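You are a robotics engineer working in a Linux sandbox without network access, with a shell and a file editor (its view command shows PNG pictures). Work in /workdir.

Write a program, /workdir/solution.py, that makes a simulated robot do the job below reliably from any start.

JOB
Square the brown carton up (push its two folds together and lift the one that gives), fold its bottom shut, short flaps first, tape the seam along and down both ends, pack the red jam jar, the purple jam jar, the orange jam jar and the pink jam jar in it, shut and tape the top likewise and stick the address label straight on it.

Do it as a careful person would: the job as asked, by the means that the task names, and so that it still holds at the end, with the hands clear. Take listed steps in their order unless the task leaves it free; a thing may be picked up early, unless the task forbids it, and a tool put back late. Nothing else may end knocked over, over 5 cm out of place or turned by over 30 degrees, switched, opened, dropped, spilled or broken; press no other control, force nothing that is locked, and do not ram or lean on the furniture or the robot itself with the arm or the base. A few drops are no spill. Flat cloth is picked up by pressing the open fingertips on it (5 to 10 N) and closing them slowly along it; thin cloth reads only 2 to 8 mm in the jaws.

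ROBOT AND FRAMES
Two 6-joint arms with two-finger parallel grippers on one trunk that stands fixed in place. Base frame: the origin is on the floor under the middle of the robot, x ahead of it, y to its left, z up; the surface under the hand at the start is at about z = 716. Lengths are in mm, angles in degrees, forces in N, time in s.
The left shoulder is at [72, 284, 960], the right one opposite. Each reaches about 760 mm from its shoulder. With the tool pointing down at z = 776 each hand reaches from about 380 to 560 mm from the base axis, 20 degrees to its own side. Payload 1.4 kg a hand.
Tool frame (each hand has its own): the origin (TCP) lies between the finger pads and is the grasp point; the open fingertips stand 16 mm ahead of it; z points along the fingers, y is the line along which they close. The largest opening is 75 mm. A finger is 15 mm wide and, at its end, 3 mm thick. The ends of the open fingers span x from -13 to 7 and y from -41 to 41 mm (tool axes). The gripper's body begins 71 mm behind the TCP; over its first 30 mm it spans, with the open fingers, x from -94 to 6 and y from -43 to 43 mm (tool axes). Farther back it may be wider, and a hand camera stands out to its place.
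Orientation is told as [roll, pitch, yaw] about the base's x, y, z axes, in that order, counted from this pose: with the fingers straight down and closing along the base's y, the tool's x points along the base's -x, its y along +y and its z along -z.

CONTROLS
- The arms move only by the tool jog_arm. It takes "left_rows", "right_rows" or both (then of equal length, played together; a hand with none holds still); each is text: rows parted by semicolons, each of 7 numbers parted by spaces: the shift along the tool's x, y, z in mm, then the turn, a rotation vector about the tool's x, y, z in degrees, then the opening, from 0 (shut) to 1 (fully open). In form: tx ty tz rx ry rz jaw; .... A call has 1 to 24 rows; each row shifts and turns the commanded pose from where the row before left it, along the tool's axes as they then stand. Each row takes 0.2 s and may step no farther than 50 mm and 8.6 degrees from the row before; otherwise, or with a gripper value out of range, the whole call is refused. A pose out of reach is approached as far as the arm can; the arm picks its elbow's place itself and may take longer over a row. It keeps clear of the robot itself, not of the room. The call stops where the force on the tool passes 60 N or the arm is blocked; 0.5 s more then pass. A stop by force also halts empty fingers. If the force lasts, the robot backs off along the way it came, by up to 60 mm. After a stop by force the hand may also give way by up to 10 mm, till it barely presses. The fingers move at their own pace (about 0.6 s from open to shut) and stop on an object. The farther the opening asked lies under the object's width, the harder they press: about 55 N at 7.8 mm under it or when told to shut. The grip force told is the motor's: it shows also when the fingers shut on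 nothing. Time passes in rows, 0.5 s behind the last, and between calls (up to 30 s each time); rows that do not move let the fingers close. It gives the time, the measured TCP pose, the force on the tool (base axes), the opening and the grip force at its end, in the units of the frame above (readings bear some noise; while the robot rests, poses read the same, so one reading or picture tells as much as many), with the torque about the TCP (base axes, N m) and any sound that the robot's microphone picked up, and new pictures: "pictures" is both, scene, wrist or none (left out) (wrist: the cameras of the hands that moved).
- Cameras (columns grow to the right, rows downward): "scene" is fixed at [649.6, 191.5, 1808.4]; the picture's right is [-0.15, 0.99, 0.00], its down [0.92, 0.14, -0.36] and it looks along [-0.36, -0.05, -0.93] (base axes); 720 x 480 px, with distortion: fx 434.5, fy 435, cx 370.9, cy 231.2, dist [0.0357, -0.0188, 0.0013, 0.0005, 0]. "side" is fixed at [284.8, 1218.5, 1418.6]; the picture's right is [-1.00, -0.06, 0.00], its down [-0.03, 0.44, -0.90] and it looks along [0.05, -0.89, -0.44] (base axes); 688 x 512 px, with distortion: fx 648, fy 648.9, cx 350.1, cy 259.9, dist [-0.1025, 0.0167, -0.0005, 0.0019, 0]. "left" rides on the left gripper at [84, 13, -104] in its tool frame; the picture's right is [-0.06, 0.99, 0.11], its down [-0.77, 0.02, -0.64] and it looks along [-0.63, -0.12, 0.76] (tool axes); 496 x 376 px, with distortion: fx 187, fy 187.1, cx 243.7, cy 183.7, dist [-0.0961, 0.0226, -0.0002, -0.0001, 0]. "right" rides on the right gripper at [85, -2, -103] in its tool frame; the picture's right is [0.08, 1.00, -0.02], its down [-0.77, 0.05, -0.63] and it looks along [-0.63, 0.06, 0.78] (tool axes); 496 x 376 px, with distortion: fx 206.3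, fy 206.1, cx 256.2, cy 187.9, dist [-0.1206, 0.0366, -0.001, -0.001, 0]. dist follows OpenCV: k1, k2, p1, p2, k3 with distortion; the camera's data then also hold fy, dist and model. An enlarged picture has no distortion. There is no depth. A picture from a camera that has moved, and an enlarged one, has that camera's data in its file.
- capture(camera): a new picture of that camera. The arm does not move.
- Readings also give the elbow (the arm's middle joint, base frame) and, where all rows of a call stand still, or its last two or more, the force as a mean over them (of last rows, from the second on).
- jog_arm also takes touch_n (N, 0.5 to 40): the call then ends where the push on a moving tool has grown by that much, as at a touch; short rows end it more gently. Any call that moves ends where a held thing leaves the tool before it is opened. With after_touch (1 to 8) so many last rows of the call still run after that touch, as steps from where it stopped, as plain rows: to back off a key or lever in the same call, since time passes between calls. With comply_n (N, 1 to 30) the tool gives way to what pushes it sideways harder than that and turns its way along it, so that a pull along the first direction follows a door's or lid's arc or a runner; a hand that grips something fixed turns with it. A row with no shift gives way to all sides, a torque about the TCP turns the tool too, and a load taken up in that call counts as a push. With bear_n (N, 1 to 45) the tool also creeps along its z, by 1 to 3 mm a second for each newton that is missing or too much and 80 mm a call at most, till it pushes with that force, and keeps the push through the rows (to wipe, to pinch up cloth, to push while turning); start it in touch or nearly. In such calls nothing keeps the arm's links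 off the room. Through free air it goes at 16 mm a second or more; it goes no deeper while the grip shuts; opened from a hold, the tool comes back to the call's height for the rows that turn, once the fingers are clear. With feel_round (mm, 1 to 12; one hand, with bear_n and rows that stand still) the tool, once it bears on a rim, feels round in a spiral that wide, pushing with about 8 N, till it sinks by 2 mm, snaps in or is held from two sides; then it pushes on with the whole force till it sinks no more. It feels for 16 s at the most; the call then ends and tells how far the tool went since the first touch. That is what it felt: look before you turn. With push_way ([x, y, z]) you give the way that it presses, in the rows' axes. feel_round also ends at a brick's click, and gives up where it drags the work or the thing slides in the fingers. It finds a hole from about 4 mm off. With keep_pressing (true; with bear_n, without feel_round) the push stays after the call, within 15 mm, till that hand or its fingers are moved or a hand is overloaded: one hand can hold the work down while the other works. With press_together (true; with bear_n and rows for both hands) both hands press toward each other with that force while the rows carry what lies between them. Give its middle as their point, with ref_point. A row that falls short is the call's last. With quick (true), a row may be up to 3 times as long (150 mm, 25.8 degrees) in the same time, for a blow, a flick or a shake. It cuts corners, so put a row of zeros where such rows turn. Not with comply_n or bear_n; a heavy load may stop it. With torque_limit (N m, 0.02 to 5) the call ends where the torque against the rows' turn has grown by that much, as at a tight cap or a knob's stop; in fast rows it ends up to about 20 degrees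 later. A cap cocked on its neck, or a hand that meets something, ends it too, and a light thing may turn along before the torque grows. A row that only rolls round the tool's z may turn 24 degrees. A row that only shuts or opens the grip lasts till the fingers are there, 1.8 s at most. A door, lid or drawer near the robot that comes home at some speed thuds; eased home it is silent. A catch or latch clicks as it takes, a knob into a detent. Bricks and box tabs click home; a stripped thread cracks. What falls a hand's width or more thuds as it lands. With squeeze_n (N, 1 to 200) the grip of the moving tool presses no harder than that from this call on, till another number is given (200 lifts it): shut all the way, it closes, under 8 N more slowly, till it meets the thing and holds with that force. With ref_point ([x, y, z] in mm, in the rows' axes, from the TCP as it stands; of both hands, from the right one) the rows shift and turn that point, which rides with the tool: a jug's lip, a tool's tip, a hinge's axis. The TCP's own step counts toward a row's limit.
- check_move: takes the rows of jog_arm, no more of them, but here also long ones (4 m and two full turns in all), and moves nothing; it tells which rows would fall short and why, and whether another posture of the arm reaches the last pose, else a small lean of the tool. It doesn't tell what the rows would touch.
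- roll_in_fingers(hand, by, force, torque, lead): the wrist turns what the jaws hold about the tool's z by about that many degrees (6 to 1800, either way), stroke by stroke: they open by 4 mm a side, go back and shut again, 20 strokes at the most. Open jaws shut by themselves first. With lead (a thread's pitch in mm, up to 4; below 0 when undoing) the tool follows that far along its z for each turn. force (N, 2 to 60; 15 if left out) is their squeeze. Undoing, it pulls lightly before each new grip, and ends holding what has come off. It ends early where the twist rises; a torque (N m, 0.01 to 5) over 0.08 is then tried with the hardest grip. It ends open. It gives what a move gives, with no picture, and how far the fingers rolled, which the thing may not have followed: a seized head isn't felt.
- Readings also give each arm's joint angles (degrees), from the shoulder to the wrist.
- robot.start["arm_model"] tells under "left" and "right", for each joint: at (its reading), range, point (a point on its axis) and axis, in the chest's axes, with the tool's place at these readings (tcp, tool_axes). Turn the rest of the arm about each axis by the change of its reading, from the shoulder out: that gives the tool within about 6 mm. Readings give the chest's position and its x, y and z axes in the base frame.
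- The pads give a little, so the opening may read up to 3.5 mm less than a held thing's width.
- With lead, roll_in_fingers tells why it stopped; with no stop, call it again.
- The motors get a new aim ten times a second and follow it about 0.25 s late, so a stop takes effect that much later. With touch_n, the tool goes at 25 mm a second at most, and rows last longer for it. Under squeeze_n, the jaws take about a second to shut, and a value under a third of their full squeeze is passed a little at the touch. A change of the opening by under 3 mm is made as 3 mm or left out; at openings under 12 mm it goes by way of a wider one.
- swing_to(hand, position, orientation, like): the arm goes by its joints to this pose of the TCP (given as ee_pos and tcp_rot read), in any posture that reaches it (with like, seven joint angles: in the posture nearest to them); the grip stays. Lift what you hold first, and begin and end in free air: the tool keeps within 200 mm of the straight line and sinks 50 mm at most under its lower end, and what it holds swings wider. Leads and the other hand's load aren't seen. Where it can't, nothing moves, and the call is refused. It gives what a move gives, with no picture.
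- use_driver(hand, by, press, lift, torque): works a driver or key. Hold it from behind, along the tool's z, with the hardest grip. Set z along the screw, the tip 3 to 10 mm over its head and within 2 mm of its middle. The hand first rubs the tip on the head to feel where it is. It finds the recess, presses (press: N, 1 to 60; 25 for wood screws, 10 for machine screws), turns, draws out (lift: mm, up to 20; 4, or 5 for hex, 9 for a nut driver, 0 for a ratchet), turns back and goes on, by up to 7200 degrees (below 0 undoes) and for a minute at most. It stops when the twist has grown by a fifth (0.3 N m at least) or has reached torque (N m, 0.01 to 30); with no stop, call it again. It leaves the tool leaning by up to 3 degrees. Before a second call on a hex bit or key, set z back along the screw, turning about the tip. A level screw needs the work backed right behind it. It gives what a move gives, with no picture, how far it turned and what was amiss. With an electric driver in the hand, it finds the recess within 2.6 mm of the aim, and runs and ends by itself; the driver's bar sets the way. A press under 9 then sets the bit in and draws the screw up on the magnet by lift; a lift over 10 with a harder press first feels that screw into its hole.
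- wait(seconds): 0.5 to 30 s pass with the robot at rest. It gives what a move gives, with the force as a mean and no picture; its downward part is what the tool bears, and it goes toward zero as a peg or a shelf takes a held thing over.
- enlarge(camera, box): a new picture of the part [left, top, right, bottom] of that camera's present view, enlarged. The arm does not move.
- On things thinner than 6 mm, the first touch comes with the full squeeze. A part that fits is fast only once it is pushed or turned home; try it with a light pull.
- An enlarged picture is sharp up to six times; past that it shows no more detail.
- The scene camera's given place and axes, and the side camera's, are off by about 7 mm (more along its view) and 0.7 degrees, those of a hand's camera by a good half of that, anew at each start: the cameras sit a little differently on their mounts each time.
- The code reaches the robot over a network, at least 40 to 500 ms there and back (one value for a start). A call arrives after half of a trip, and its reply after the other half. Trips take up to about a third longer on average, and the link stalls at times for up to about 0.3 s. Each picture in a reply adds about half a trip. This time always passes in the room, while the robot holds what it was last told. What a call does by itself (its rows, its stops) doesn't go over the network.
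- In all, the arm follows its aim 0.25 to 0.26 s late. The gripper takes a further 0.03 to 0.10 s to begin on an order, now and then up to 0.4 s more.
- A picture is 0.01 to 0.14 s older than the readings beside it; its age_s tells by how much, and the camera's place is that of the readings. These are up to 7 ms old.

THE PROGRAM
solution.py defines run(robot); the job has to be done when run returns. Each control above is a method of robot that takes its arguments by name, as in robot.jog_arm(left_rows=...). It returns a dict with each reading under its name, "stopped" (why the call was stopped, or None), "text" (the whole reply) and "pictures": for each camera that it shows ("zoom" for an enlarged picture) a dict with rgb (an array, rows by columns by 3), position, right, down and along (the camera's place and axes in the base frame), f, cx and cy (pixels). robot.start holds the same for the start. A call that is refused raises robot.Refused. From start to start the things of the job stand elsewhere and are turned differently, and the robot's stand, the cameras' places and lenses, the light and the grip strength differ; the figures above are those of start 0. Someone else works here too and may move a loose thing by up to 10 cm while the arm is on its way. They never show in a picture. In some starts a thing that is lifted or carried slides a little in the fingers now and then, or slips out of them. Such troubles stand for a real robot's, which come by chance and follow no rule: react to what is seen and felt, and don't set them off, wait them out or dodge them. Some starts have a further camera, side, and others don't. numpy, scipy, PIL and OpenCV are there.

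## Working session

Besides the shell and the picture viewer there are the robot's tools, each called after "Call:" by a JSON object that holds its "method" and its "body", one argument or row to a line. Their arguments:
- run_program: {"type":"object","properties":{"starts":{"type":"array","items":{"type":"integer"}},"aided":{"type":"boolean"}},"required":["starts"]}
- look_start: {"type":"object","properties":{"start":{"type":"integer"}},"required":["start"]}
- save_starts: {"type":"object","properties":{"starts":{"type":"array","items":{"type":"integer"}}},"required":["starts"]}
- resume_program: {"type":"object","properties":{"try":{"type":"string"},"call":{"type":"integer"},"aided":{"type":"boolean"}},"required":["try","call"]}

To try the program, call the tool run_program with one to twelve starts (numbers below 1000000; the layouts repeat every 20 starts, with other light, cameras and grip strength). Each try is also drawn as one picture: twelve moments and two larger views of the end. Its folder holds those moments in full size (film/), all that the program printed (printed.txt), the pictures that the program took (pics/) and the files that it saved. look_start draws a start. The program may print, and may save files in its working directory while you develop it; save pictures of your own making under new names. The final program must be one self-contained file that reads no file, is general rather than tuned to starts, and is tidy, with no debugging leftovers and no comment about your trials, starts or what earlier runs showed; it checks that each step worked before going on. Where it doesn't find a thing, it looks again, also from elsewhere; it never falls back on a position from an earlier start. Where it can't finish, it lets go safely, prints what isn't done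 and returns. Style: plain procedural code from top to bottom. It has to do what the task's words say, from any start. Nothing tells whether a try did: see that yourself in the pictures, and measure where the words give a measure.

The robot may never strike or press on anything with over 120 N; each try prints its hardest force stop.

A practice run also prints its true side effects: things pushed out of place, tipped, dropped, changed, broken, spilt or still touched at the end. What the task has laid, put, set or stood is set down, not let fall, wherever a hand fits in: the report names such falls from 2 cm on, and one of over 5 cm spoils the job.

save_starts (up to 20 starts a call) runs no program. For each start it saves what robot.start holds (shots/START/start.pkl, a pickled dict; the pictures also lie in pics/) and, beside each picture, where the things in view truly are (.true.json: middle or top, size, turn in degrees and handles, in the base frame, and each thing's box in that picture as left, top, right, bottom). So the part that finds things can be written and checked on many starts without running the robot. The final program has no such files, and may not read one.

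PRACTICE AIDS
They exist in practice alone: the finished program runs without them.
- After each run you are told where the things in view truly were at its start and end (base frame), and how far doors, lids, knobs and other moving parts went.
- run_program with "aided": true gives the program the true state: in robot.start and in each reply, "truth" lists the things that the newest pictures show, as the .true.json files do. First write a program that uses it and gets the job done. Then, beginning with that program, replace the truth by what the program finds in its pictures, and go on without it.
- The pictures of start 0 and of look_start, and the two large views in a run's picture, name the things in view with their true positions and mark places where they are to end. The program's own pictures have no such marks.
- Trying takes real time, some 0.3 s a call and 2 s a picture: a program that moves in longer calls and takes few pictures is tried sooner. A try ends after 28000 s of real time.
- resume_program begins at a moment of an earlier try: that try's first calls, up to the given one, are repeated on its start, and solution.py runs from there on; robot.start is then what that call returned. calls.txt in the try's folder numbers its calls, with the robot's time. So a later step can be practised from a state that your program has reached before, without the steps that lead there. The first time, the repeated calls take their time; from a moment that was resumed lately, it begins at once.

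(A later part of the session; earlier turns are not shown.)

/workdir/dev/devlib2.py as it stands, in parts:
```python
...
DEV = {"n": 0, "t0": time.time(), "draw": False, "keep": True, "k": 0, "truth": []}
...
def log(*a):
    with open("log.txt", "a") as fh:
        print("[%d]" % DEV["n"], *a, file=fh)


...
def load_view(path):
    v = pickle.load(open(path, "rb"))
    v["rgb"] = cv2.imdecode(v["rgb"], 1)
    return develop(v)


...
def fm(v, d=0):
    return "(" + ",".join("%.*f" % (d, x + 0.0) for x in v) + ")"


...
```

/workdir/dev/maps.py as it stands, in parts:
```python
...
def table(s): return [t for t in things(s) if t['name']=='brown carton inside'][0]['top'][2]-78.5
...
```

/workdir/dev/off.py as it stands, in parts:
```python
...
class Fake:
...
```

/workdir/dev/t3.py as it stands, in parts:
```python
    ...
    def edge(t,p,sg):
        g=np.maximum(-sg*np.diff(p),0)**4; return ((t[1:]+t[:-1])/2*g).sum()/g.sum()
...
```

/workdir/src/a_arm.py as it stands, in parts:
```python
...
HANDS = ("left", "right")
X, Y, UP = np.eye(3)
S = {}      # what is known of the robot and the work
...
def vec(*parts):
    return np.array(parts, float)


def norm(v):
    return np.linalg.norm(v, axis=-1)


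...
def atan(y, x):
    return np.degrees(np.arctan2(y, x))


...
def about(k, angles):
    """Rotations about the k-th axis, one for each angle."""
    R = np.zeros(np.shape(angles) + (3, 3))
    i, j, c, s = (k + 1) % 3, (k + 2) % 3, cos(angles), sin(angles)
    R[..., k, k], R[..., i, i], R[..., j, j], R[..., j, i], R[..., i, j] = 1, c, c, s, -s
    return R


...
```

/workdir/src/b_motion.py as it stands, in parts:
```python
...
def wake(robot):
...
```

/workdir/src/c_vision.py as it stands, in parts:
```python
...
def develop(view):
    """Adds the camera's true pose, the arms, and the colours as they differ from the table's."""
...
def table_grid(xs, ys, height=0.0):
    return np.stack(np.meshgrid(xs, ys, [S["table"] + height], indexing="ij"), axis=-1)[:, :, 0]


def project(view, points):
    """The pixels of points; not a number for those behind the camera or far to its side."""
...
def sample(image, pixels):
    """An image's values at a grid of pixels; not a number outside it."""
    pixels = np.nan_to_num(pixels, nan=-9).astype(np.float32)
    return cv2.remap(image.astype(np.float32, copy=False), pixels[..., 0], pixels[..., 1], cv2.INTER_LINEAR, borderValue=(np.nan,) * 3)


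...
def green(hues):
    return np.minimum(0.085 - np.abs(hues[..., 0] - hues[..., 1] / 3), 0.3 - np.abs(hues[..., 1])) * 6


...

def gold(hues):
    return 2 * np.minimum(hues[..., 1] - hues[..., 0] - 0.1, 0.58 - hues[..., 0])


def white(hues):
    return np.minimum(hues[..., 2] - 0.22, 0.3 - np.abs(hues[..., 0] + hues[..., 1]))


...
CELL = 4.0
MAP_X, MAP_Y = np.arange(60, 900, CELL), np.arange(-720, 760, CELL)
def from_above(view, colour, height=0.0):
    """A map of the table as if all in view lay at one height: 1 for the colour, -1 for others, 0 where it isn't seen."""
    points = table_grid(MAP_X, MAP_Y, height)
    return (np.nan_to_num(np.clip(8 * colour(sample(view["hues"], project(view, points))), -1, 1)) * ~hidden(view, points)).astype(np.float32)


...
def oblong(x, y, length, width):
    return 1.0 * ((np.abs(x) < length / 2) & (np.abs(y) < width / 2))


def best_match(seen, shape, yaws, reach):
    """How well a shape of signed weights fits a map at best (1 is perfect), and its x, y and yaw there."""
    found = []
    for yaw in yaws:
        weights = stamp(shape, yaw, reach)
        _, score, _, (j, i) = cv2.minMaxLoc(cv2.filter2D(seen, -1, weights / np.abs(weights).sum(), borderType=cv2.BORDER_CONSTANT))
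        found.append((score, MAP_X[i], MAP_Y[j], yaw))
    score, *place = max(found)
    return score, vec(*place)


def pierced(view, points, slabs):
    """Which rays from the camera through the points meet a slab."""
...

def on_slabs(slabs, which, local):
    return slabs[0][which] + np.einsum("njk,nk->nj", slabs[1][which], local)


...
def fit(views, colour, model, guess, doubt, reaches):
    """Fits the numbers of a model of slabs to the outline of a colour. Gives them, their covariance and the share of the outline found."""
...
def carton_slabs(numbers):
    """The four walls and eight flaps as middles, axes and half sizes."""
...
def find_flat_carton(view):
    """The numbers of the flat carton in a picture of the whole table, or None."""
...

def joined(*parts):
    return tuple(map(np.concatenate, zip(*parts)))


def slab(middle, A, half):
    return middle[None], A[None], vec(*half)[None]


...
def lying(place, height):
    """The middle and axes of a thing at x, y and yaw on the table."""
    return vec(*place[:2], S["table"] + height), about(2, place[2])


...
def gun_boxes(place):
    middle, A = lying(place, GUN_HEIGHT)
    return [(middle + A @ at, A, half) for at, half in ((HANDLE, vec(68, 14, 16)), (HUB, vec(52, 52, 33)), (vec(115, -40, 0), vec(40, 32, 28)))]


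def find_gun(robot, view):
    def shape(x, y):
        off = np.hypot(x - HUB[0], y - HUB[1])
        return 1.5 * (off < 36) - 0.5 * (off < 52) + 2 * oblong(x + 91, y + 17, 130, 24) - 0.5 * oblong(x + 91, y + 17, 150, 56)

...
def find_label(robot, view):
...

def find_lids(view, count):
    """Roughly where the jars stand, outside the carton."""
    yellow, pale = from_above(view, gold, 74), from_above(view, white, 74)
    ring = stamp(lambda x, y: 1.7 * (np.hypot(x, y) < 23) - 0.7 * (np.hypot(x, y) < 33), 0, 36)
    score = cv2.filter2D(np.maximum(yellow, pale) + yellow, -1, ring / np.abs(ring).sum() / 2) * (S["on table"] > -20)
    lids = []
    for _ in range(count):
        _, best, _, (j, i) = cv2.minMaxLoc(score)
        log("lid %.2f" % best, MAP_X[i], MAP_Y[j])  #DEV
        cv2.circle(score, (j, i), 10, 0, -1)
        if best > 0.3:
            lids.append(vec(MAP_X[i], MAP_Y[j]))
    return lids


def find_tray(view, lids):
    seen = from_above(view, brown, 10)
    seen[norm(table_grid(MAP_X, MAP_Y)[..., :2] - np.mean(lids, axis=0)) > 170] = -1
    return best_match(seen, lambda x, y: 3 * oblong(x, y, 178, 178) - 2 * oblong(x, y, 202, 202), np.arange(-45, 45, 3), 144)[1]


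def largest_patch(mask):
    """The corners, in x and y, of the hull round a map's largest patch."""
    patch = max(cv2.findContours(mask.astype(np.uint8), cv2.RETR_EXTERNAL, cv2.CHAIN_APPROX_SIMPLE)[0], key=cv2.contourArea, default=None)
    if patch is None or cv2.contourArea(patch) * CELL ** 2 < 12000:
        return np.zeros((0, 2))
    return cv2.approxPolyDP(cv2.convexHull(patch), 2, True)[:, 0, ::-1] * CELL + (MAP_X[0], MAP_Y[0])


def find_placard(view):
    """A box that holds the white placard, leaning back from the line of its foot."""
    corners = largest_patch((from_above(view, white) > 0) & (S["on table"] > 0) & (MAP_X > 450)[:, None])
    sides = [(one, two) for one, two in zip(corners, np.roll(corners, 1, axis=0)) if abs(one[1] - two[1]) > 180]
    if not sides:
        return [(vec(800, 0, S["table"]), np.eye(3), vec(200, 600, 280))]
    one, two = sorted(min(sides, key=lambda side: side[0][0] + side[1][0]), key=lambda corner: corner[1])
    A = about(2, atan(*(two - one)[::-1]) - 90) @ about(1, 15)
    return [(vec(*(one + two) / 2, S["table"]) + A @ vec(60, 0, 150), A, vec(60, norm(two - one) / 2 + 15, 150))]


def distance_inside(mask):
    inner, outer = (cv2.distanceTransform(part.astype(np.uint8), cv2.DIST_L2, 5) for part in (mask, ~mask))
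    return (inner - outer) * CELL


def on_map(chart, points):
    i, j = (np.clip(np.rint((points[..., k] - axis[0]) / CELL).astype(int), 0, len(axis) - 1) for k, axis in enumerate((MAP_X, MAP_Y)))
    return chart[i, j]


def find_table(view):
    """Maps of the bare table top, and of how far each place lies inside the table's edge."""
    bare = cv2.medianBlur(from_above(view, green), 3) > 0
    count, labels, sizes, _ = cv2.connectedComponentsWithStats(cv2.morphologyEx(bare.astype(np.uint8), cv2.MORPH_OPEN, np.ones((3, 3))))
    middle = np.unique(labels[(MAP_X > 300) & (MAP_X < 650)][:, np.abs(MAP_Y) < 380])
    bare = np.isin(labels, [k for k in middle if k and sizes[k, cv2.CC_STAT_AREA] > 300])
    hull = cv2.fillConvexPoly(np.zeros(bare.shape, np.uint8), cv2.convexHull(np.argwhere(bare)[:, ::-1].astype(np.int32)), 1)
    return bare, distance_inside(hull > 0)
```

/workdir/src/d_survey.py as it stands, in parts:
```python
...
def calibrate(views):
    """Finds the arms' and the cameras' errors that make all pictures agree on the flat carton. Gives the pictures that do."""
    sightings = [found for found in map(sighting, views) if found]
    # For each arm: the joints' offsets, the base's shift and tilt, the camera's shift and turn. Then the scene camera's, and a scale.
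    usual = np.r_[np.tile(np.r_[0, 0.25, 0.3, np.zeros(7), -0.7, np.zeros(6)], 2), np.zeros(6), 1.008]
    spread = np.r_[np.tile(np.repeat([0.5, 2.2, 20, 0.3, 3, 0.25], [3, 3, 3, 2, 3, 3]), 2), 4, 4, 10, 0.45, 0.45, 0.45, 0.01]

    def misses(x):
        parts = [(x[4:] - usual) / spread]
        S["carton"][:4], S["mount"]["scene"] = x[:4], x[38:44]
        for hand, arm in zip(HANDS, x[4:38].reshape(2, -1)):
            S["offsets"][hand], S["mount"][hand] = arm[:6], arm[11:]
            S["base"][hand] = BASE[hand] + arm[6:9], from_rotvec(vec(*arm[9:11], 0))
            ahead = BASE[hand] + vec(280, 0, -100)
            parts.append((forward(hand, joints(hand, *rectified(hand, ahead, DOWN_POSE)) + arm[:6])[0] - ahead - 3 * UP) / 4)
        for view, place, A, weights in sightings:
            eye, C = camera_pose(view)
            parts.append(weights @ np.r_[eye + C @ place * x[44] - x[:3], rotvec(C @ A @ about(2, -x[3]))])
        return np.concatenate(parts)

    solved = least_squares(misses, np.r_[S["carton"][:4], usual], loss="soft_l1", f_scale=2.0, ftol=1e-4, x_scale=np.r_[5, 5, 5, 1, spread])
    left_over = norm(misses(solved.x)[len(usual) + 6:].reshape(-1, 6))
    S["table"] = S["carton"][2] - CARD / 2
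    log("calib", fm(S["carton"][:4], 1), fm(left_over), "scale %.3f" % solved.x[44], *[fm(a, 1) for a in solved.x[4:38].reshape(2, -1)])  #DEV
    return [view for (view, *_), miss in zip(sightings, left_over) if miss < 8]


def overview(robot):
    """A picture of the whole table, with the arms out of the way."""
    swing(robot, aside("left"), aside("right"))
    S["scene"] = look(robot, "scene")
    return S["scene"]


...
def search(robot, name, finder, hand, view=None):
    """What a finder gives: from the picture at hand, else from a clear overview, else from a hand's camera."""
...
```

View /workdir/out/a.png

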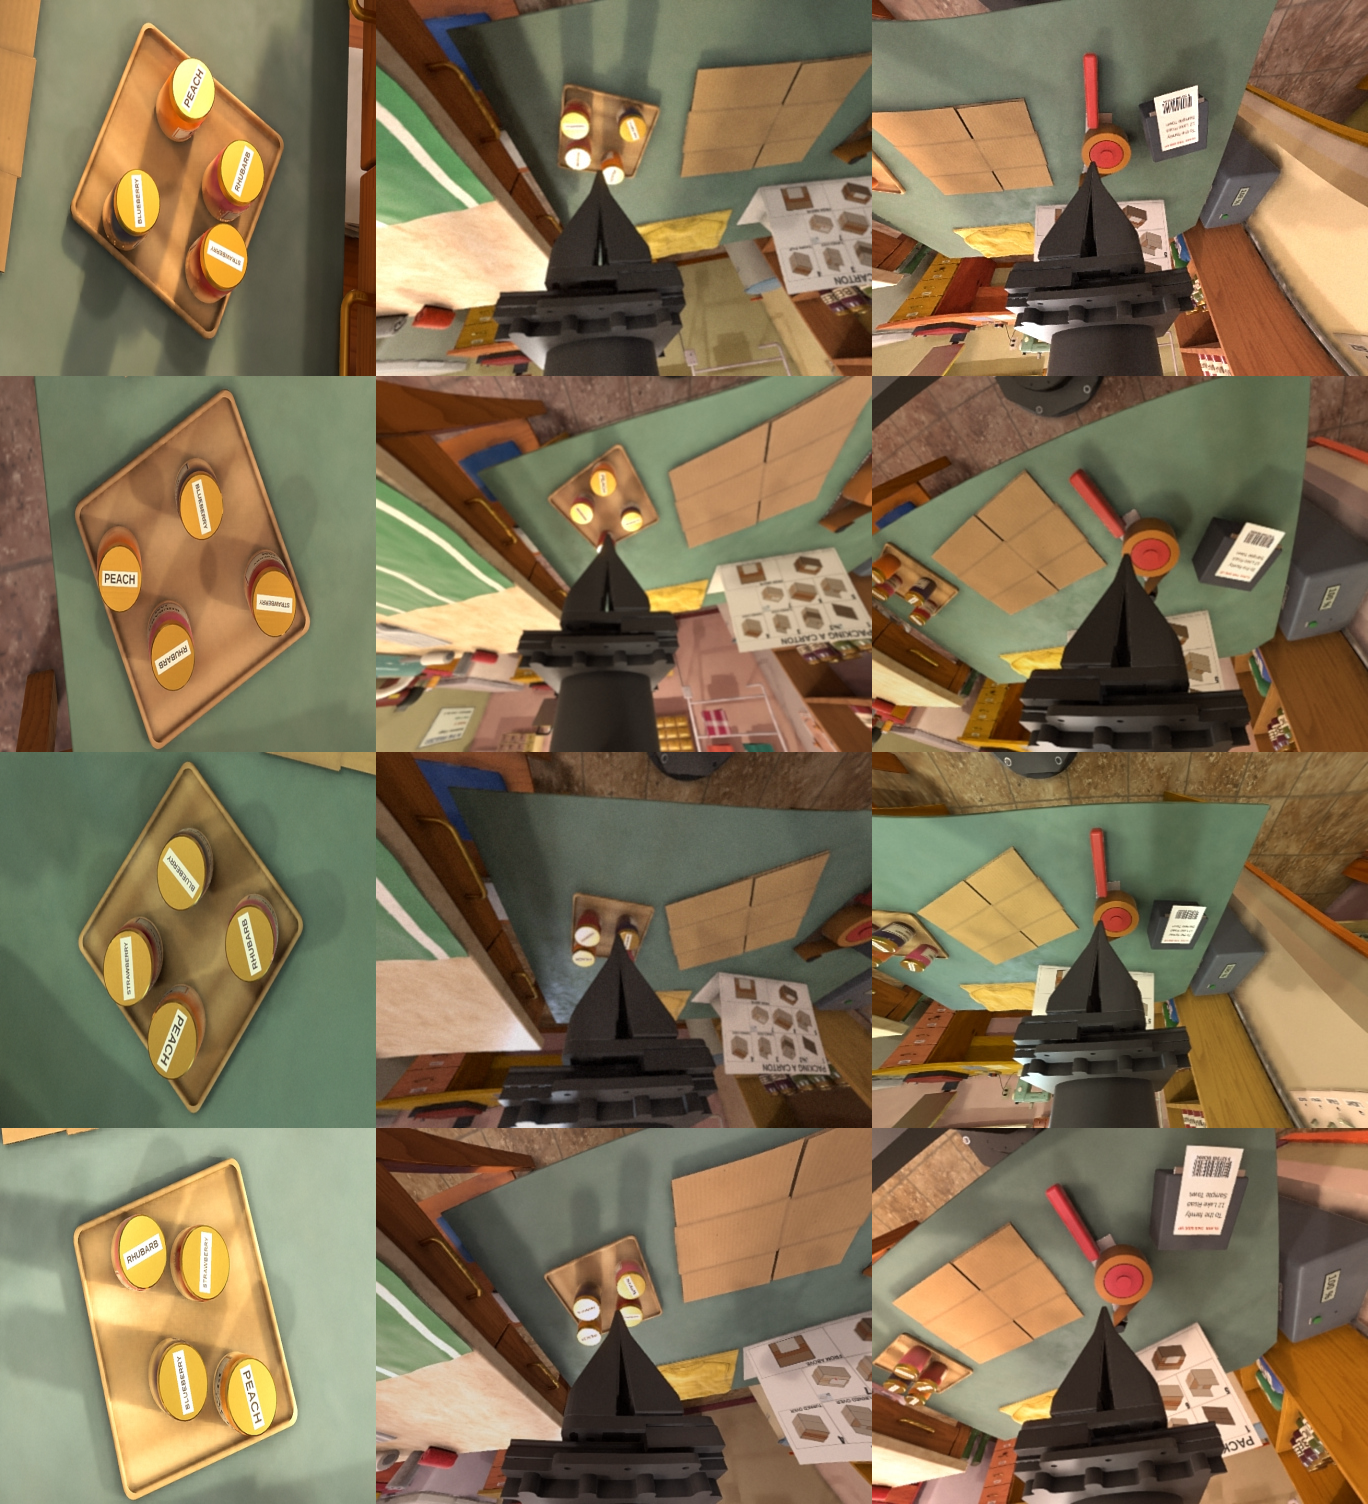

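```bash
cd /workdir && python3 - <<'EOF'
s=open('src/c_vision.py').read()
a=s.index('def find_lids'); b=s.index('def largest_patch')
s=s[:a]+'''def find_tray(_, view):
    seen = -from_above(view, green, 10) * (S["on table"] > 0)
    seen[pierced(view, table_grid(MAP_X, MAP_Y).reshape(-1, 3), carton_slabs(S["carton"])).reshape(seen.shape) | (MAP_Y > 100)] = -1
    score, place = best_match(seen, lambda x, y: 4 * oblong(x, y, 180, 180) - 3 * oblong(x, y, 208, 208), np.arange(-45, 45, 3), 148)
    log("tray", fm(place), "%.2f" % score)  #DEV
    return place if score > 0.6 else None


def find_lids(view, around, reach, heights=(74,), radii=np.arange(21, 28, 0.5)):
    """The round edges of a lid's size near a place, as x, y, z and radius, the clearest first."""
    steps, (x, y), found = np.arange(-reach, reach + 1.0), np.mgrid[-30:31, -30:31], []
    for height in heights:
        points = table_grid(around[0] + steps, around[1] + steps, height)
        light = cv2.GaussianBlur(np.log(sample(view["rgb"], project(view, points)) + 10), (0, 0), 0.6)
        edges = np.nan_to_num(((np.gradient(light, axis=0) + 1j * np.gradient(light, axis=1)) ** 2).sum(axis=2))
        edges /= np.abs(edges) + 0.01
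        for radius in radii:
            ring = np.exp(-(np.hypot(x, y) - radius) ** 2 + 2j * np.arctan2(y, x))
            score = (cv2.filter2D(edges.real, -1, ring.real) + cv2.filter2D(edges.imag, -1, ring.imag)) / np.abs(ring).sum()
            peaks = (score > 0.35) & (score == cv2.dilate(score, np.ones((9, 9))))
            found += [(value, *point, radius) for value, point in zip(score[peaks], points[peaks])]
    lids = []
    for value, *lid in sorted(found, reverse=True):
        if all(norm(known[:2] - lid[:2]) > 40 for known in lids):
            log("lid %.2f" % value, fm(lid, 1))  #DEV
            lids.append(vec(*lid))
    return lids


'''+s[b:]
open('src/c_vision.py','w').write(s)
EOF
cat > dev/t6.py <<'EOF'
exec(open('/workdir/dev/off.py').read())
wake(Fake(8)); log=lambda *a: print('   ',*a)
for s in (8,14,15,16,17,18,19):
    S.update(pickle.load(open(f'/workdir/runs/060_start{s}/state/60.pkl','rb')))
    fs=sorted(glob.glob(f'/workdir/runs/060_start{s}/views/*'))
    k=[i for i,f in enumerate(fs) if 'right' in f][-1]
    v=load_view(fs[k-1]); J=[t for t in v['truth'] if t['name']=='jam jar']
    print(s,[fm([*t['top'],*t['size'][1:]]) for t in J])
    L=find_lids(v,np.mean([t['centre'] for t in J],axis=0),200)
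EOF
python3 dev/t6.py
```

```text
Traceback (most recent call last):
  File "/workdir/dev/t6.py", line 8, in <module>
    print(s,[fm([*t['top'],*t['size'][1:]]) for t in J])
                  ~^^^^^^^
KeyError: 'top'
```

```bash
cd /workdir && sed -i "s/\*t\['top'\],\*t\['size'\]\[1:\]/*t['centre'][:2],t['foot_top_z'][1],*t['size'][1:]/" dev/t6.py && python3 dev/t6.py
```

```text
8 ['(404,-410,797,50,65)', '(425,-314,797,50,65)', '(522,-363,797,50,65)', '(469,-422,797,50,65)']
    lid 0.83 (522.0,-363.2,799.9,23.0)
    lid 0.82 (405.0,-411.2,799.9,23.0)
    lid 0.81 (470.0,-423.2,799.9,23.0)
    lid 0.79 (426.0,-314.2,799.9,23.0)
    lid 0.39 (387.0,-342.2,799.9,24.0)
    lid 0.37 (413.0,-267.2,799.9,21.5)
    lid 0.36 (537.0,-317.2,799.9,23.0)
14 ['(528,-445,785,49,65)', '(460,-366,785,49,65)', '(366,-404,785,49,65)', '(414,-466,785,49,65)']
    lid 0.77 (364.0,-409.2,787.0,23.0)
    lid 0.75 (526.0,-451.2,787.0,23.5)
    lid 0.74 (459.0,-371.2,787.0,23.0)
    lid 0.73 (412.0,-473.2,787.0,23.5)
15 ['(512,-391,787,55,72)', '(527,-306,787,55,72)', '(579,-408,787,55,72)', '(616,-310,787,55,72)']
    lid 0.79 (512.5,-396.8,784.7,26.0)
    lid 0.79 (527.5,-310.8,784.7,26.0)
    lid 0.76 (617.5,-314.8,784.7,26.5)
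    lid 0.72 (579.5,-413.8,784.7,26.0)
16 ['(434,-439,787,55,71)', '(483,-496,787,55,71)', '(472,-367,787,55,71)', '(518,-426,787,55,71)']
    lid 0.82 (481.8,-500.0,784.0,26.0)
    lid 0.77 (431.8,-443.0,784.0,25.5)
    lid 0.76 (516.8,-430.0,784.0,26.0)
    lid 0.76 (471.8,-370.0,784.0,25.5)
17 ['(502,-402,800,54,71)', '(464,-479,800,54,71)', '(534,-497,800,54,71)', '(436,-386,800,54,71)']
    lid 0.76 (435.0,-388.0,798.3,26.5)
    lid 0.72 (463.0,-482.0,798.3,26.5)
    lid 0.70 (535.0,-500.0,798.3,25.0)
    lid 0.67 (503.0,-403.0,798.3,25.5)
    lid 0.38 (386.0,-382.0,798.3,23.0)
18 ['(416,-338,785,51,66)', '(388,-271,785,51,66)', '(461,-255,785,51,66)', '(513,-317,785,51,66)']
    lid 0.85 (387.5,-273.2,787.7,23.5)
    lid 0.82 (511.5,-318.2,787.7,23.5)
    lid 0.80 (414.5,-339.2,787.7,23.5)
    lid 0.73 (460.5,-256.2,787.7,23.5)
    lid 0.35 (327.5,-265.2,787.7,22.0)
19 ['(397,-208,795,50,66)', '(423,-276,795,50,66)', '(462,-184,795,50,66)', '(492,-284,795,50,66)']
    lid 0.81 (426.5,-278.0,796.9,23.5)
    lid 0.81 (399.5,-211.0,796.9,23.5)
    lid 0.78 (495.5,-287.0,796.9,23.0)
    lid 0.72 (464.5,-185.0,796.9,23.5)
```

```bash
cd /workdir && python3 - <<'EOF'
s=open('src/d_survey.py').read()
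s=s.replace("eye + C @ place * x[44] - x[:3]",'eye + C @ place * x[44] ** (view["camera"] in HANDS) - x[:3]')
s=s.replace("Then the scene camera's, and a scale.","Then the scene camera's, and the hand cameras' scale.")
open('src/d_survey.py','w').write(s)
s=open('src/c_vision.py').read()
s=s.replace("(score > 0.35) &","(score > 0.48) &")
open('src/c_vision.py','w').write(s)
EOF
cat > dev/t7.py <<'EOF'
exec(open('/workdir/dev/off.py').read())
DEV['keep']=False
for s in (8,14,15,16,17,18,19):
    wake(Fake(s))
    fs=sorted(glob.glob(f'/workdir/runs/060_start{s}/views/*'))
    V=[load_view(f) for f in fs]; S['carton']=find_flat_carton(V[0])
    W=[V[1]]+V[4:28]; calibrate(W); calibrate(W)
    k=[i for i,f in enumerate(fs) if 'right' in f][-1]
    v=develop(V[k-1]); J=np.array([[*t['centre'][:2],t['foot_top_z'][1]] for t in v['truth'] if t['name']=='jam jar'])
    L=find_lids(v,J.mean(0),200); r=np.mean(L,0)[3]; L=find_lids(v,J.mean(0),200,[5.5+2.78*r])
    print(s,len(L),np.mean(L,0)[:3]-J.mean(0),S['mount']['scene'],end=' ')
    v=develop(V[k-2]); t=[t for t in v['truth'] if t['name']=='address label'][0]; g=vec(*t['centre'][:2],t['yaw']+90)
    print('label',fit([v], white, lambda x: slab(*lying(x, 75), (57, 38, 0.1)), g, vec(10, 10, 5), (8, 4, 3))[0]-g,'tab %.1f'%(S['table']-t['centre'][2]+75),end=' ')
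    v=develop(V[k]); print([fm(np.r_[l[:3]-j,l[3]]) for j in J for l in find_lids(v,j,45,[5.5+2.78*r],[r])])
EOF
python3 dev/t7.py
```

```text
8 4 [ 2.2  1.  -2. ] [ 1.4  1.5 -7.6 -0.4  0.5 -0.3] label [-3.  -2.1 -0.1] tab -1.1 ['(2,-1,-2,23)', '(2,0,-2,23)', '(3,1,-2,23)', '(4,-2,-2,23)']
14 4 [-1.5 -2.  -2.2] [-0.6 -1.8 -0.3  0.4 -0.1 -0.1] label [ 3.1 -3.8 -0.4] tab -1.3 ['(1,-4,-2,23)', '(-1,-4,-2,23)', '(0,-5,-2,23)']
15 4 [0.5 0.2 1.5] [-1.7 -0.4  7.1  0.1 -0.6 -0.1] label [ 0.8 -0.4  0.1] tab 0.7 ['(3,-4,1,26)', '(3,-4,1,26)']
16 4 [-2.   1.8  0.1] [-0.5  0.2 -1.3 -0.1  0.1 -0.4] label [-1.  -2.4  0. ] tab -0.3 ['(0,-2,0,26)', '(1,-3,0,26)', '(0,-1,0,26)']
17 4 [-0.8  1.5  0.5] [-1.5 -0.7  1.   0.1 -0.5  0. ] label [-1.4 -1.   0.5] tab 0.8 ['(1,-2,0,25)', '(2,-4,0,25)', '(1,-1,0,25)']
18 4 [-0.2  1.2 -0.8] [ 0.1  0.2  8.5 -0.4 -0.  -0.5] label [-2.6 -0.3  0.7] tab 0.4 ['(3,-1,-1,23)', '(3,0,-1,23)', '(1,0,-1,23)', '(4,-1,-1,23)']
19 4 [ 2.8  2.5 -1.5] [ 1.2  1.   6.2 -0.4  0.5  0.1] label [-3.4  1.2  0.2] tab -1.3 ['(1,-1,-1,23)', '(2,-1,-1,23)', '(0,0,-1,23)', '(3,-2,-1,23)']
```

```bash
cd /workdir && python3 - <<'EOF'
s=open('src/c_vision.py').read()
s=s.replace('''def find_placard(view):
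    """A box that holds the white placard, leaning back from the line of its foot."""
    corners = largest_patch((from_above(view, white) > 0) & (S["on table"] > 0) & (MAP_X > 450)[:, None])
''','''def find_placard(view, unknown):
    """A box that holds the placard, leaning back from the line of its foot."""
    pale = unknown & (from_above(view, yellow) < 0) & (S["on table"] > 8) & (MAP_X > 450)[:, None]
    corners = largest_patch(cv2.morphologyEx(cv2.medianBlur(pale.astype(np.uint8), 7), cv2.MORPH_OPEN, np.ones((7, 7))))
''')
s=s.replace('''def gold(hues):
    return 2 * np.minimum(hues[..., 1] - hues[..., 0] - 0.1, 0.58 - hues[..., 0])
''','''def yellow(hues):
    return hues[..., 1] - 0.6
''')
s=s.replace('''    seen[pierced(view, table_grid(MAP_X, MAP_Y).reshape(-1, 3), carton_slabs(S["carton"])).reshape(seen.shape) | (MAP_Y > 100)] = -1
''','''    seen[covered(view, carton_slabs(S["carton"])) | (MAP_Y > 100)] = -1
''')
s=s.replace('''def on_slabs(''','''def covered(view, slabs, spare=4.0):
    """A map of where slabs hide the table."""
    points = table_grid(MAP_X, MAP_Y)
    return pierced(view, points.reshape(-1, 3), (*slabs[:2], slabs[2] + spare)).reshape(points.shape[:2])


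def on_slabs(''')
s=s.replace('''def find_tray(''','''def feeder_boxes(place):
    middle, A = lying(place, 75)
    return [(middle + A @ vec(26, 0, -38), A, vec(60, 61, 38)), (middle, A, vec(57, 38, 1))]


def tray_boxes(place):
    return [(*lying(place, 40), vec(92, 92, 40))]


def find_tray(''')
open('src/c_vision.py','w').write(s)
EOF
cat > dev/cals.py <<'EOF'
exec(open('/workdir/dev/off.py').read())
DEV['keep']=False
for s in range(20):
    wake(Fake(s))
    run=sorted(glob.glob(f'/workdir/runs/0[56][089]_start{s}/views'))[-1]
    V=[load_view(f) for f in sorted(glob.glob(run+'/*'))]; S['carton']=find_flat_carton(V[0])
    W=[V[1]]+[v for v in V if v['camera'] in HANDS][2:26]; calibrate(W); good=calibrate(W)
    S['tint']={c:np.median([v['tint'] for v in good if v['camera']==c],axis=0) for c in S['mount']}
    pickle.dump({k:S[k] for k in ('tint','carton','table','offsets','mount','base')}|{'run':run},open(f'/workdir/out/cal{s}.pkl','wb'))
EOF
time python3 dev/cals.py
cat > dev/t5.py <<'EOF'
exec(open('/workdir/dev/off.py').read())
ims=[]
for s in range(20):
    R=Fake(s); wake(R); DEV['keep']=False
    S.update(pickle.load(open(f'/workdir/out/cal{s}.pkl','rb'))); v=load_view(sorted(glob.glob(S['run']+'/*'))[0])
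    look=lambda *a: v
    S['scene']=v; log('start',s)
    bare,S['on table']=find_table(v); g=find_gun(R,v); l=find_label(R,v); t=find_tray(R,v)
    boxes=gun_boxes(g)+feeder_boxes(l)+(tray_boxes(t) if t is not None else [])
    known=covered(v,joined(carton_slabs(S['carton']),*[slab(*b) for b in boxes]),10)
    boxes+=find_placard(v,~bare&~known)
    im=np.nan_to_num(sample(v['rgb'],project(v,table_grid(MAP_X,MAP_Y)))).astype(np.uint8); im[bare]=(60,130,90); im[np.abs(S['on table'])<5]=(255,255,0)
    for m,A,h in boxes:
        P=m+(np.array([(1,1,-1),(1,-1,-1),(-1,-1,-1),(-1,1,-1)])*h)@A.T
        cv2.polylines(im,[((P[:,:2]-(MAP_X[0],MAP_Y[0]))/CELL)[:,::-1].round().astype(np.int32)],True,(0,255,255))
    cv2.circle(im,(180,90),2,(255,0,0),-1)
    ims.append(im[::-1,::-1])
Image.fromarray(np.vstack([np.hstack(ims[i:i+4]) for i in range(0,20,4)])).save('/workdir/out/a.png')
EOF
python3 dev/t5.py; grep tray /tmp/w/log.txt | awk '{printf "%s ", $4}'
```

```text
0.62 0.65 0.51 0.53 0.70 0.62 0.52 0.58 0.57 0.51 0.79 0.66 0.64 0.54 0.55 0.55 0.84 0.63 0.57 0.51 
real	2m25.333s
user	2m55.232s
sys	0m2.499s
```

View /workdir/out/a.png

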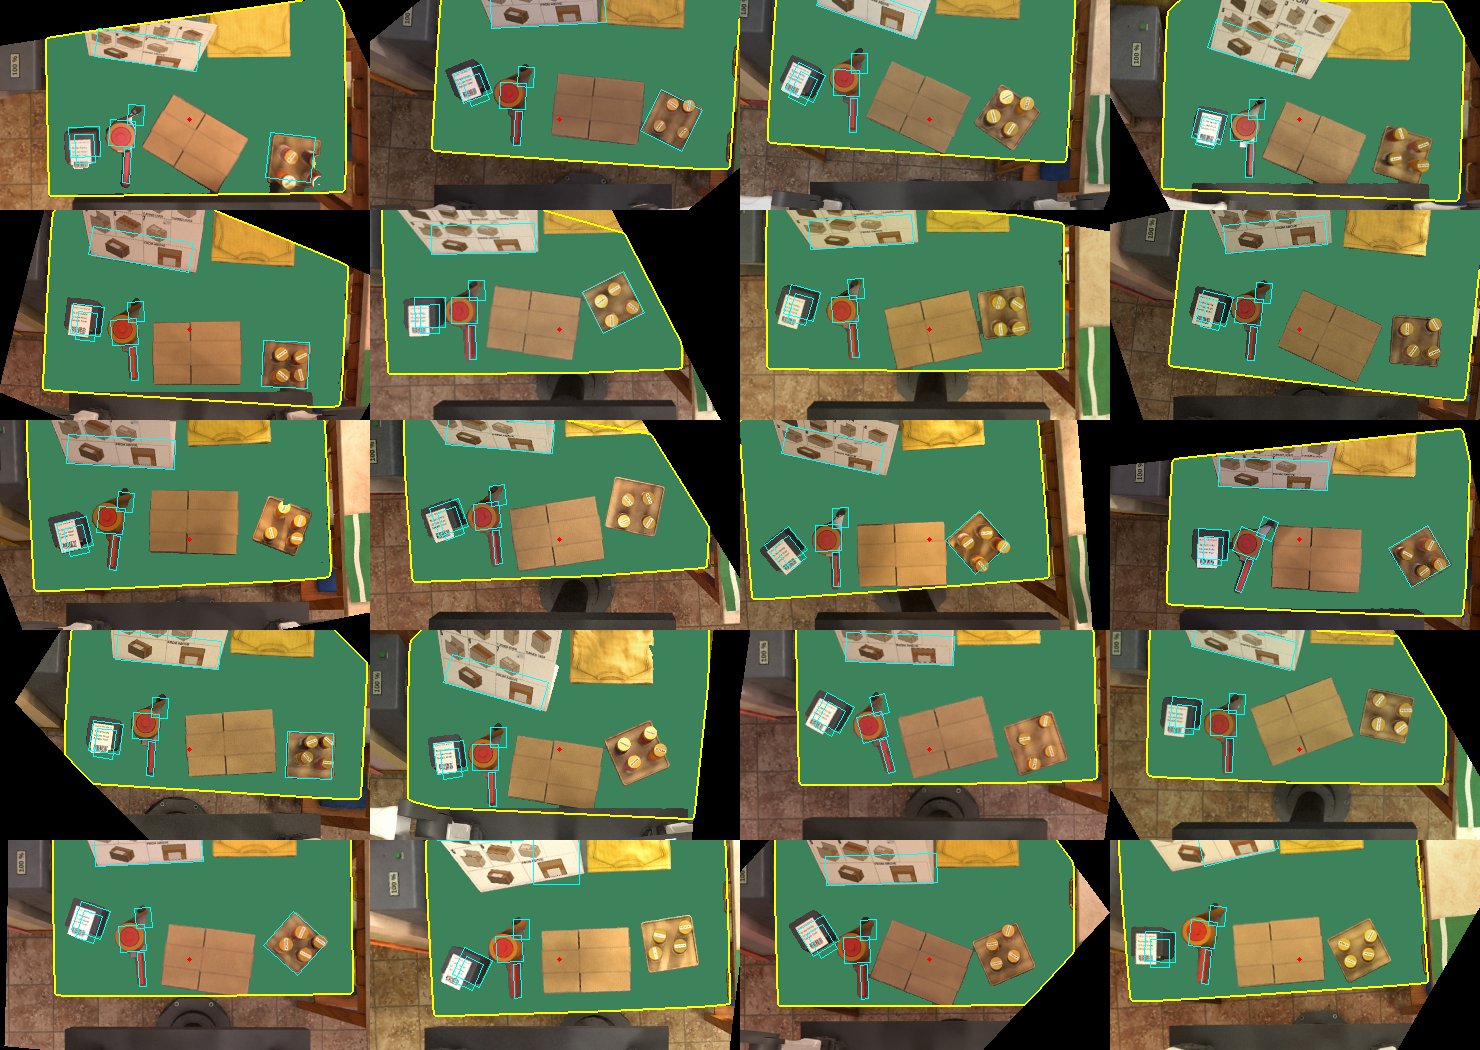

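```bash
cd /workdir && python3 - <<'EOF'
s=open('src/c_vision.py').read()
a=s.index('    score, place = best_match(seen, lambda x, y: 4 * oblong'); b=s.index('def find_lids')
s=s[:a]+'''    found = []
    for size in range(172, 212, 8):
        score, place = best_match(seen, lambda x, y: 4 * oblong(x, y, size, size) - 3 * oblong(x, y, size + 28, size + 28), np.arange(-45, 45, 3), 168)
        found.append((score, *place, size))
    log("tray", fm(max(found), 2))  #DEV
    return vec(*max(found)[1:]) if max(found)[0] > 0.5 else None


'''+s[b:]
s=s.replace("return [(*lying(place, 40), vec(92, 92, 40))]","return [(*lying(place, 8), vec(place[3], place[3], 16) / 2)]")
s=s.replace('''def find_placard(view, unknown):''','''def find_placard(view, known):''')
s=s.replace('''    pale = unknown & (from_above(view, yellow) < 0) & (S["on table"] > 8) & (MAP_X > 450)[:, None]
''','''    pale = from_above(view, lambda hues: np.minimum(np.maximum(-green(hues), white(hues)), -yellow(hues))) > 0
    pale &= ~known & (S["on table"] > 8) & (MAP_X > 500)[:, None]
''')
s=s.replace('''    """Maps of the bare table top, and of how far each place lies inside the table's edge."""''','''    """A map of how far each place lies inside the table's edge."""''').replace("    return bare, distance_inside(hull > 0)","    return distance_inside(hull > 0)")
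s=s.replace('''def distance_inside(''','''def find_cloth(view):
    corners = largest_patch((from_above(view, yellow) > 0) & (S["on table"] > 0) & (MAP_X > 500)[:, None])
    if len(corners) < 3:
        return []
    middle, size, yaw = cv2.minAreaRect(corners.astype(np.float32))
    return [(*lying((*middle, yaw), 8), vec(*size, 16) / 2)]


def find_bench():
    """A box for the higher furniture that begins at the table's right end."""
    near, far = (vec(x, MAP_Y[(on_map(S["on table"], vec(x, 0) + MAP_Y[:, None] * Y[:2]) > 0).argmax()], 0) for x in (380, 560))
    A = about(2, np.clip(atan(*(far - near)[1::-1]), -8, 8))
    return [(near + A @ vec(0, -300, S["table"]), A, vec(700, 300, 175))]


def distance_inside(''')
open('src/c_vision.py','w').write(s)
s=open('src/d_survey.py').read()
s+='''

def find_jars(robot, view, count):
    """The lids of the jars that are still to be packed; their size tells their height."""
    tray = lying(S["tray"], 40)[0]
    near = look(robot, "scene", tray, 210) if view["camera"] == "scene" else view
    lids = find_lids(near, tray, 210)
    if len(lids) >= count:
        return find_lids(near, tray, 210, [TRAY_FLOOR + JAR_SHAPE * np.mean(lids[:count], axis=0)[3]])[:count]


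def jar_boxes(lids):
    return [(lid[:3] - UP * 37, about(2, yaw), vec(27, 12, 37)) for lid in lids for yaw in (0, 45, 90, 135)]


def take_stock(robot):
    """Finds all things on the table."""
    view = overview(robot)
    S["on table"] = find_table(view)
    S["gun"] = search(robot, "tape gun", find_gun, "left", view)
    S["label"] = search(robot, "label", find_label, "left", view)
    S["tray"] = search(robot, "tray", find_tray, "right", view)
    S["lids"] = search(robot, "set of jars", lambda robot, view: find_jars(robot, view, 4), "right", view)
    S["things"] = {"gun": gun_boxes(S["gun"]), "feeder": feeder_boxes(S["label"]), "tray": tray_boxes(S["tray"]), "jars": jar_boxes(S["lids"])}
    known = covered(view, joined(carton_slabs(S["carton"]), *[slab(*box) for boxes in S["things"].values() for box in boxes]), 10)
    S["things"].update(placard=find_placard(view, known), cloth=find_cloth(view), bench=find_bench())
'''
open('src/d_survey.py','w').write(s)
s=open('src/c_vision.py').read()
s=s.replace('''

def joined(''','''TRAY_FLOOR, JAR_SHAPE = 5.5, 2.8        # a jar's height over its lid's radius


def joined(''',1)
open('src/c_vision.py','w').write(s)
EOF
cat > dev/t5.py <<'EOF'
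exec(open('/workdir/dev/off.py').read())
def topview(boxes,bg=None):
    im=np.zeros((len(MAP_X),len(MAP_Y),3),np.uint8) if bg is None else np.nan_to_num(sample(bg['rgb'],project(bg,table_grid(MAP_X,MAP_Y)))).astype(np.uint8)
    im[np.abs(S['on table'])<5]=(255,255,0)
    for m,A,h in boxes:
        P=m+(np.array([(1,1,-1),(1,-1,-1),(-1,-1,-1),(-1,1,-1)])*h)@A.T
        cv2.polylines(im,[((P[:,:2]-(MAP_X[0],MAP_Y[0]))/CELL)[:,::-1].round().astype(np.int32)],True,(0,255,255))
    return im[::-1,::-1]
ims=[]
for s in range(20):
    R=Fake(s); wake(R); DEV['keep']=False
    S.update(pickle.load(open(f'/workdir/out/cal{s}.pkl','rb'))); v=load_view(sorted(glob.glob(S['run']+'/*'))[0])
    look=lambda *a: v
    find_jars=lambda *a: [vec(*t['centre'][:2],t['foot_top_z'][1],t['size'][2]/2.8) for t in v['truth'] if t['name']=='jam jar']
    take_stock(R); S['scene']={k:x for k,x in v.items() if k not in('hues','rgb')}; S['reading']={k:x for k,x in S['reading'].items() if k!='pictures'}
    pickle.dump(S,open(f'/workdir/out/lay{s}.pkl','wb'))
    ims.append(topview([b for k,bs in S['things'].items() for b in bs if k not in('jars','gun','feeder')],v))
Image.fromarray(np.vstack([np.hstack(ims[i:i+4]) for i in range(0,20,4)])).resize((1110,787)).save('/workdir/out/a.png')
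EOF
python3 dev/t5.py; grep tray /tmp/w/log.txt | awk '{printf "%s ", $3}'
```

```text
(0.74,256.00,-416.00,-6.00,204.00) Traceback (most recent call last):
  File "/workdir/dev/t5.py", line 15, in <module>
    take_stock(R); S['scene']={k:x for k,x in v.items() if k not in('hues','rgb')}; S['reading']={k:x for k,x in S['reading'].items() if k!='pictures'}
    ~~~~~~~~~~^^^
  File "/workdir/src/d_survey.py", line 131, in take_stock
    view = overview(robot)
  File "/workdir/src/d_survey.py", line 71, in overview
    swing(robot, aside("left"), aside("right"))
    ~~~~~^^^^^^^^^^^^^^^^^^^^^^^^^^^^^^^^^^^^^^
  File "/workdir/src/b_motion.py", line 184, in swing
    return follow(robot, routes, step, **options)
  File "/workdir/src/b_motion.py", line 167, in follow
    play(robot, {hand: between(track, places) for hand, track in routes.items()}, **options)
    ~~~~^^^^^^^^^^^^^^^^^^^^^^^^^^^^^^^^^^^^^^^^^^^^^^^^^^^^^^^^^^^^^^^^^^^^^^^^^^^^^^^^^^^^
  File "/workdir/src/b_motion.py", line 45, in play
    send(robot, {hand: between(track, part) for hand, track in tracks.items()}, options)
    ~~~~^^^^^^^^^^^^^^^^^^^^^^^^^^^^^^^^^^^^^^^^^^^^^^^^^^^^^^^^^^^^^^^^^^^^^^^^^^^^^^^^
  File "/workdir/src/b_motion.py", line 72, in send
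    after_call(reply)  #DEV
    ~~~~~~~~~~^^^^^^^
  File "/workdir/dev/devlib2.py", line 47, in after_call
    save_state()
    ~~~~~~~~~~^^
  File "/workdir/dev/devlib2.py", line 40, in save_state
    s["scene"]["rgb"] = s["scene"]["rgb"][:, :, :0]
                        ~~~~~~~~~~^^^^^^^
KeyError: 'rgb'
```

View /workdir/out/a.png

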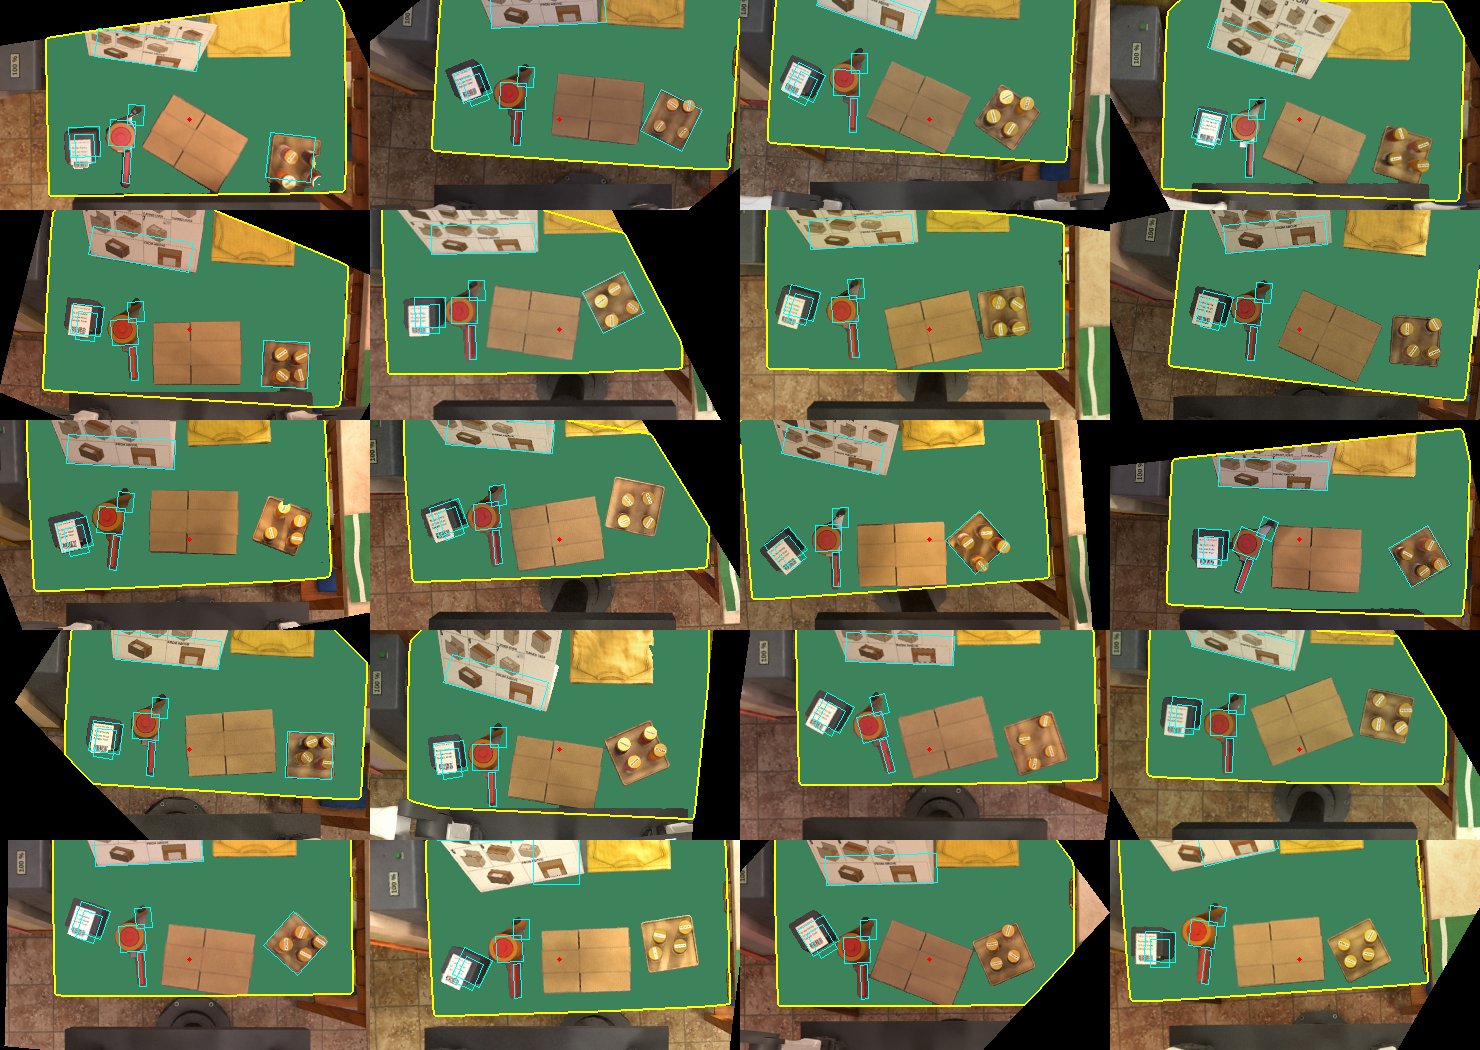

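```bash
cd /workdir && sed -i "s/S\['scene'\]={k:x for k,x in v.items() if k not in('hues','rgb')}/S['scene']={k:x for k,x in v.items() if k!='hues'}/" dev/t5.py && sed -i 's/range(172, 212, 8)/range(172, 220, 8)/' src/c_vision.py && rm out/a.png; python3 dev/t5.py; grep tray /tmp/w/log.txt | awk '{printf "%s ", $3}'; python3 - <<'EOF'
import json
for s in range(20):
    for t in json.load(open(f'/workdir/shots/{s}/pics/000_scene.true.json'))['things']:
        if t['name']=='jar tray': print(s,t['centre'],t['size'],end='; ')
EOF
```

```text
(0.74,256.00,-416.00,-6.00,204.00) (0.93,420.00,-452.00,-24.00,196.00) (0.89,424.00,-308.00,-33.00,204.00) (0.79,276.00,-408.00,-15.00,204.00) (0.85,276.00,-384.00,-6.00,188.00) (0.94,528.00,-212.00,27.00,196.00) (0.95,488.00,-296.00,9.00,196.00) (0.93,372.00,-460.00,-3.00,196.00) (0.91,472.00,-368.00,-21.00,196.00) (0.96,552.00,-300.00,-12.00,212.00) (0.89,408.00,-192.00,42.00,188.00) (0.93,352.00,-480.00,30.00,196.00) (0.94,396.00,-480.00,-3.00,196.00) (0.90,404.00,-308.00,24.00,212.00) (0.93,444.00,-424.00,18.00,212.00) (0.95,552.00,-348.00,-12.00,196.00) (0.92,484.00,-424.00,-42.00,188.00) (0.95,480.00,-440.00,9.00,212.00) (0.94,440.00,-300.00,24.00,204.00) (0.93,456.00,-240.00,27.00,204.00) 1 [420.0, -450.0, 730.0] [183.0, 183.0, 12.0]; 2 [424.0, -307.0, 724.0] [190.0, 190.0, 11.0]; 4 [275.0, -385.0, 734.0] [183.0, 183.0, 11.0]; 5 [529.0, -214.0, 730.0] [185.0, 185.0, 12.0]; 7 [375.0, -462.0, 729.0] [189.0, 189.0, 12.0]; 8 [469.0, -369.0, 733.0] [184.0, 184.0, 12.0]; 10 [410.0, -191.0, 726.0] [177.0, 177.0, 12.0]; 11 [350.0, -479.0, 734.0] [184.0, 184.0, 11.0]; 12 [390.0, -479.0, 718.0] [184.0, 184.0, 12.0]; 13 [402.0, -309.0, 718.0] [200.0, 200.0, 11.0]; 14 [447.0, -422.0, 721.0] [203.0, 203.0, 12.0]; 15 [554.0, -348.0, 716.0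] [186.0, 186.0, 12.0]; 16 [485.0, -426.0, 717.0] [176.0, 176.0, 12.0]; 17 [482.0, -443.0, 730.0] [203.0, 203.0, 12.0]; 
```

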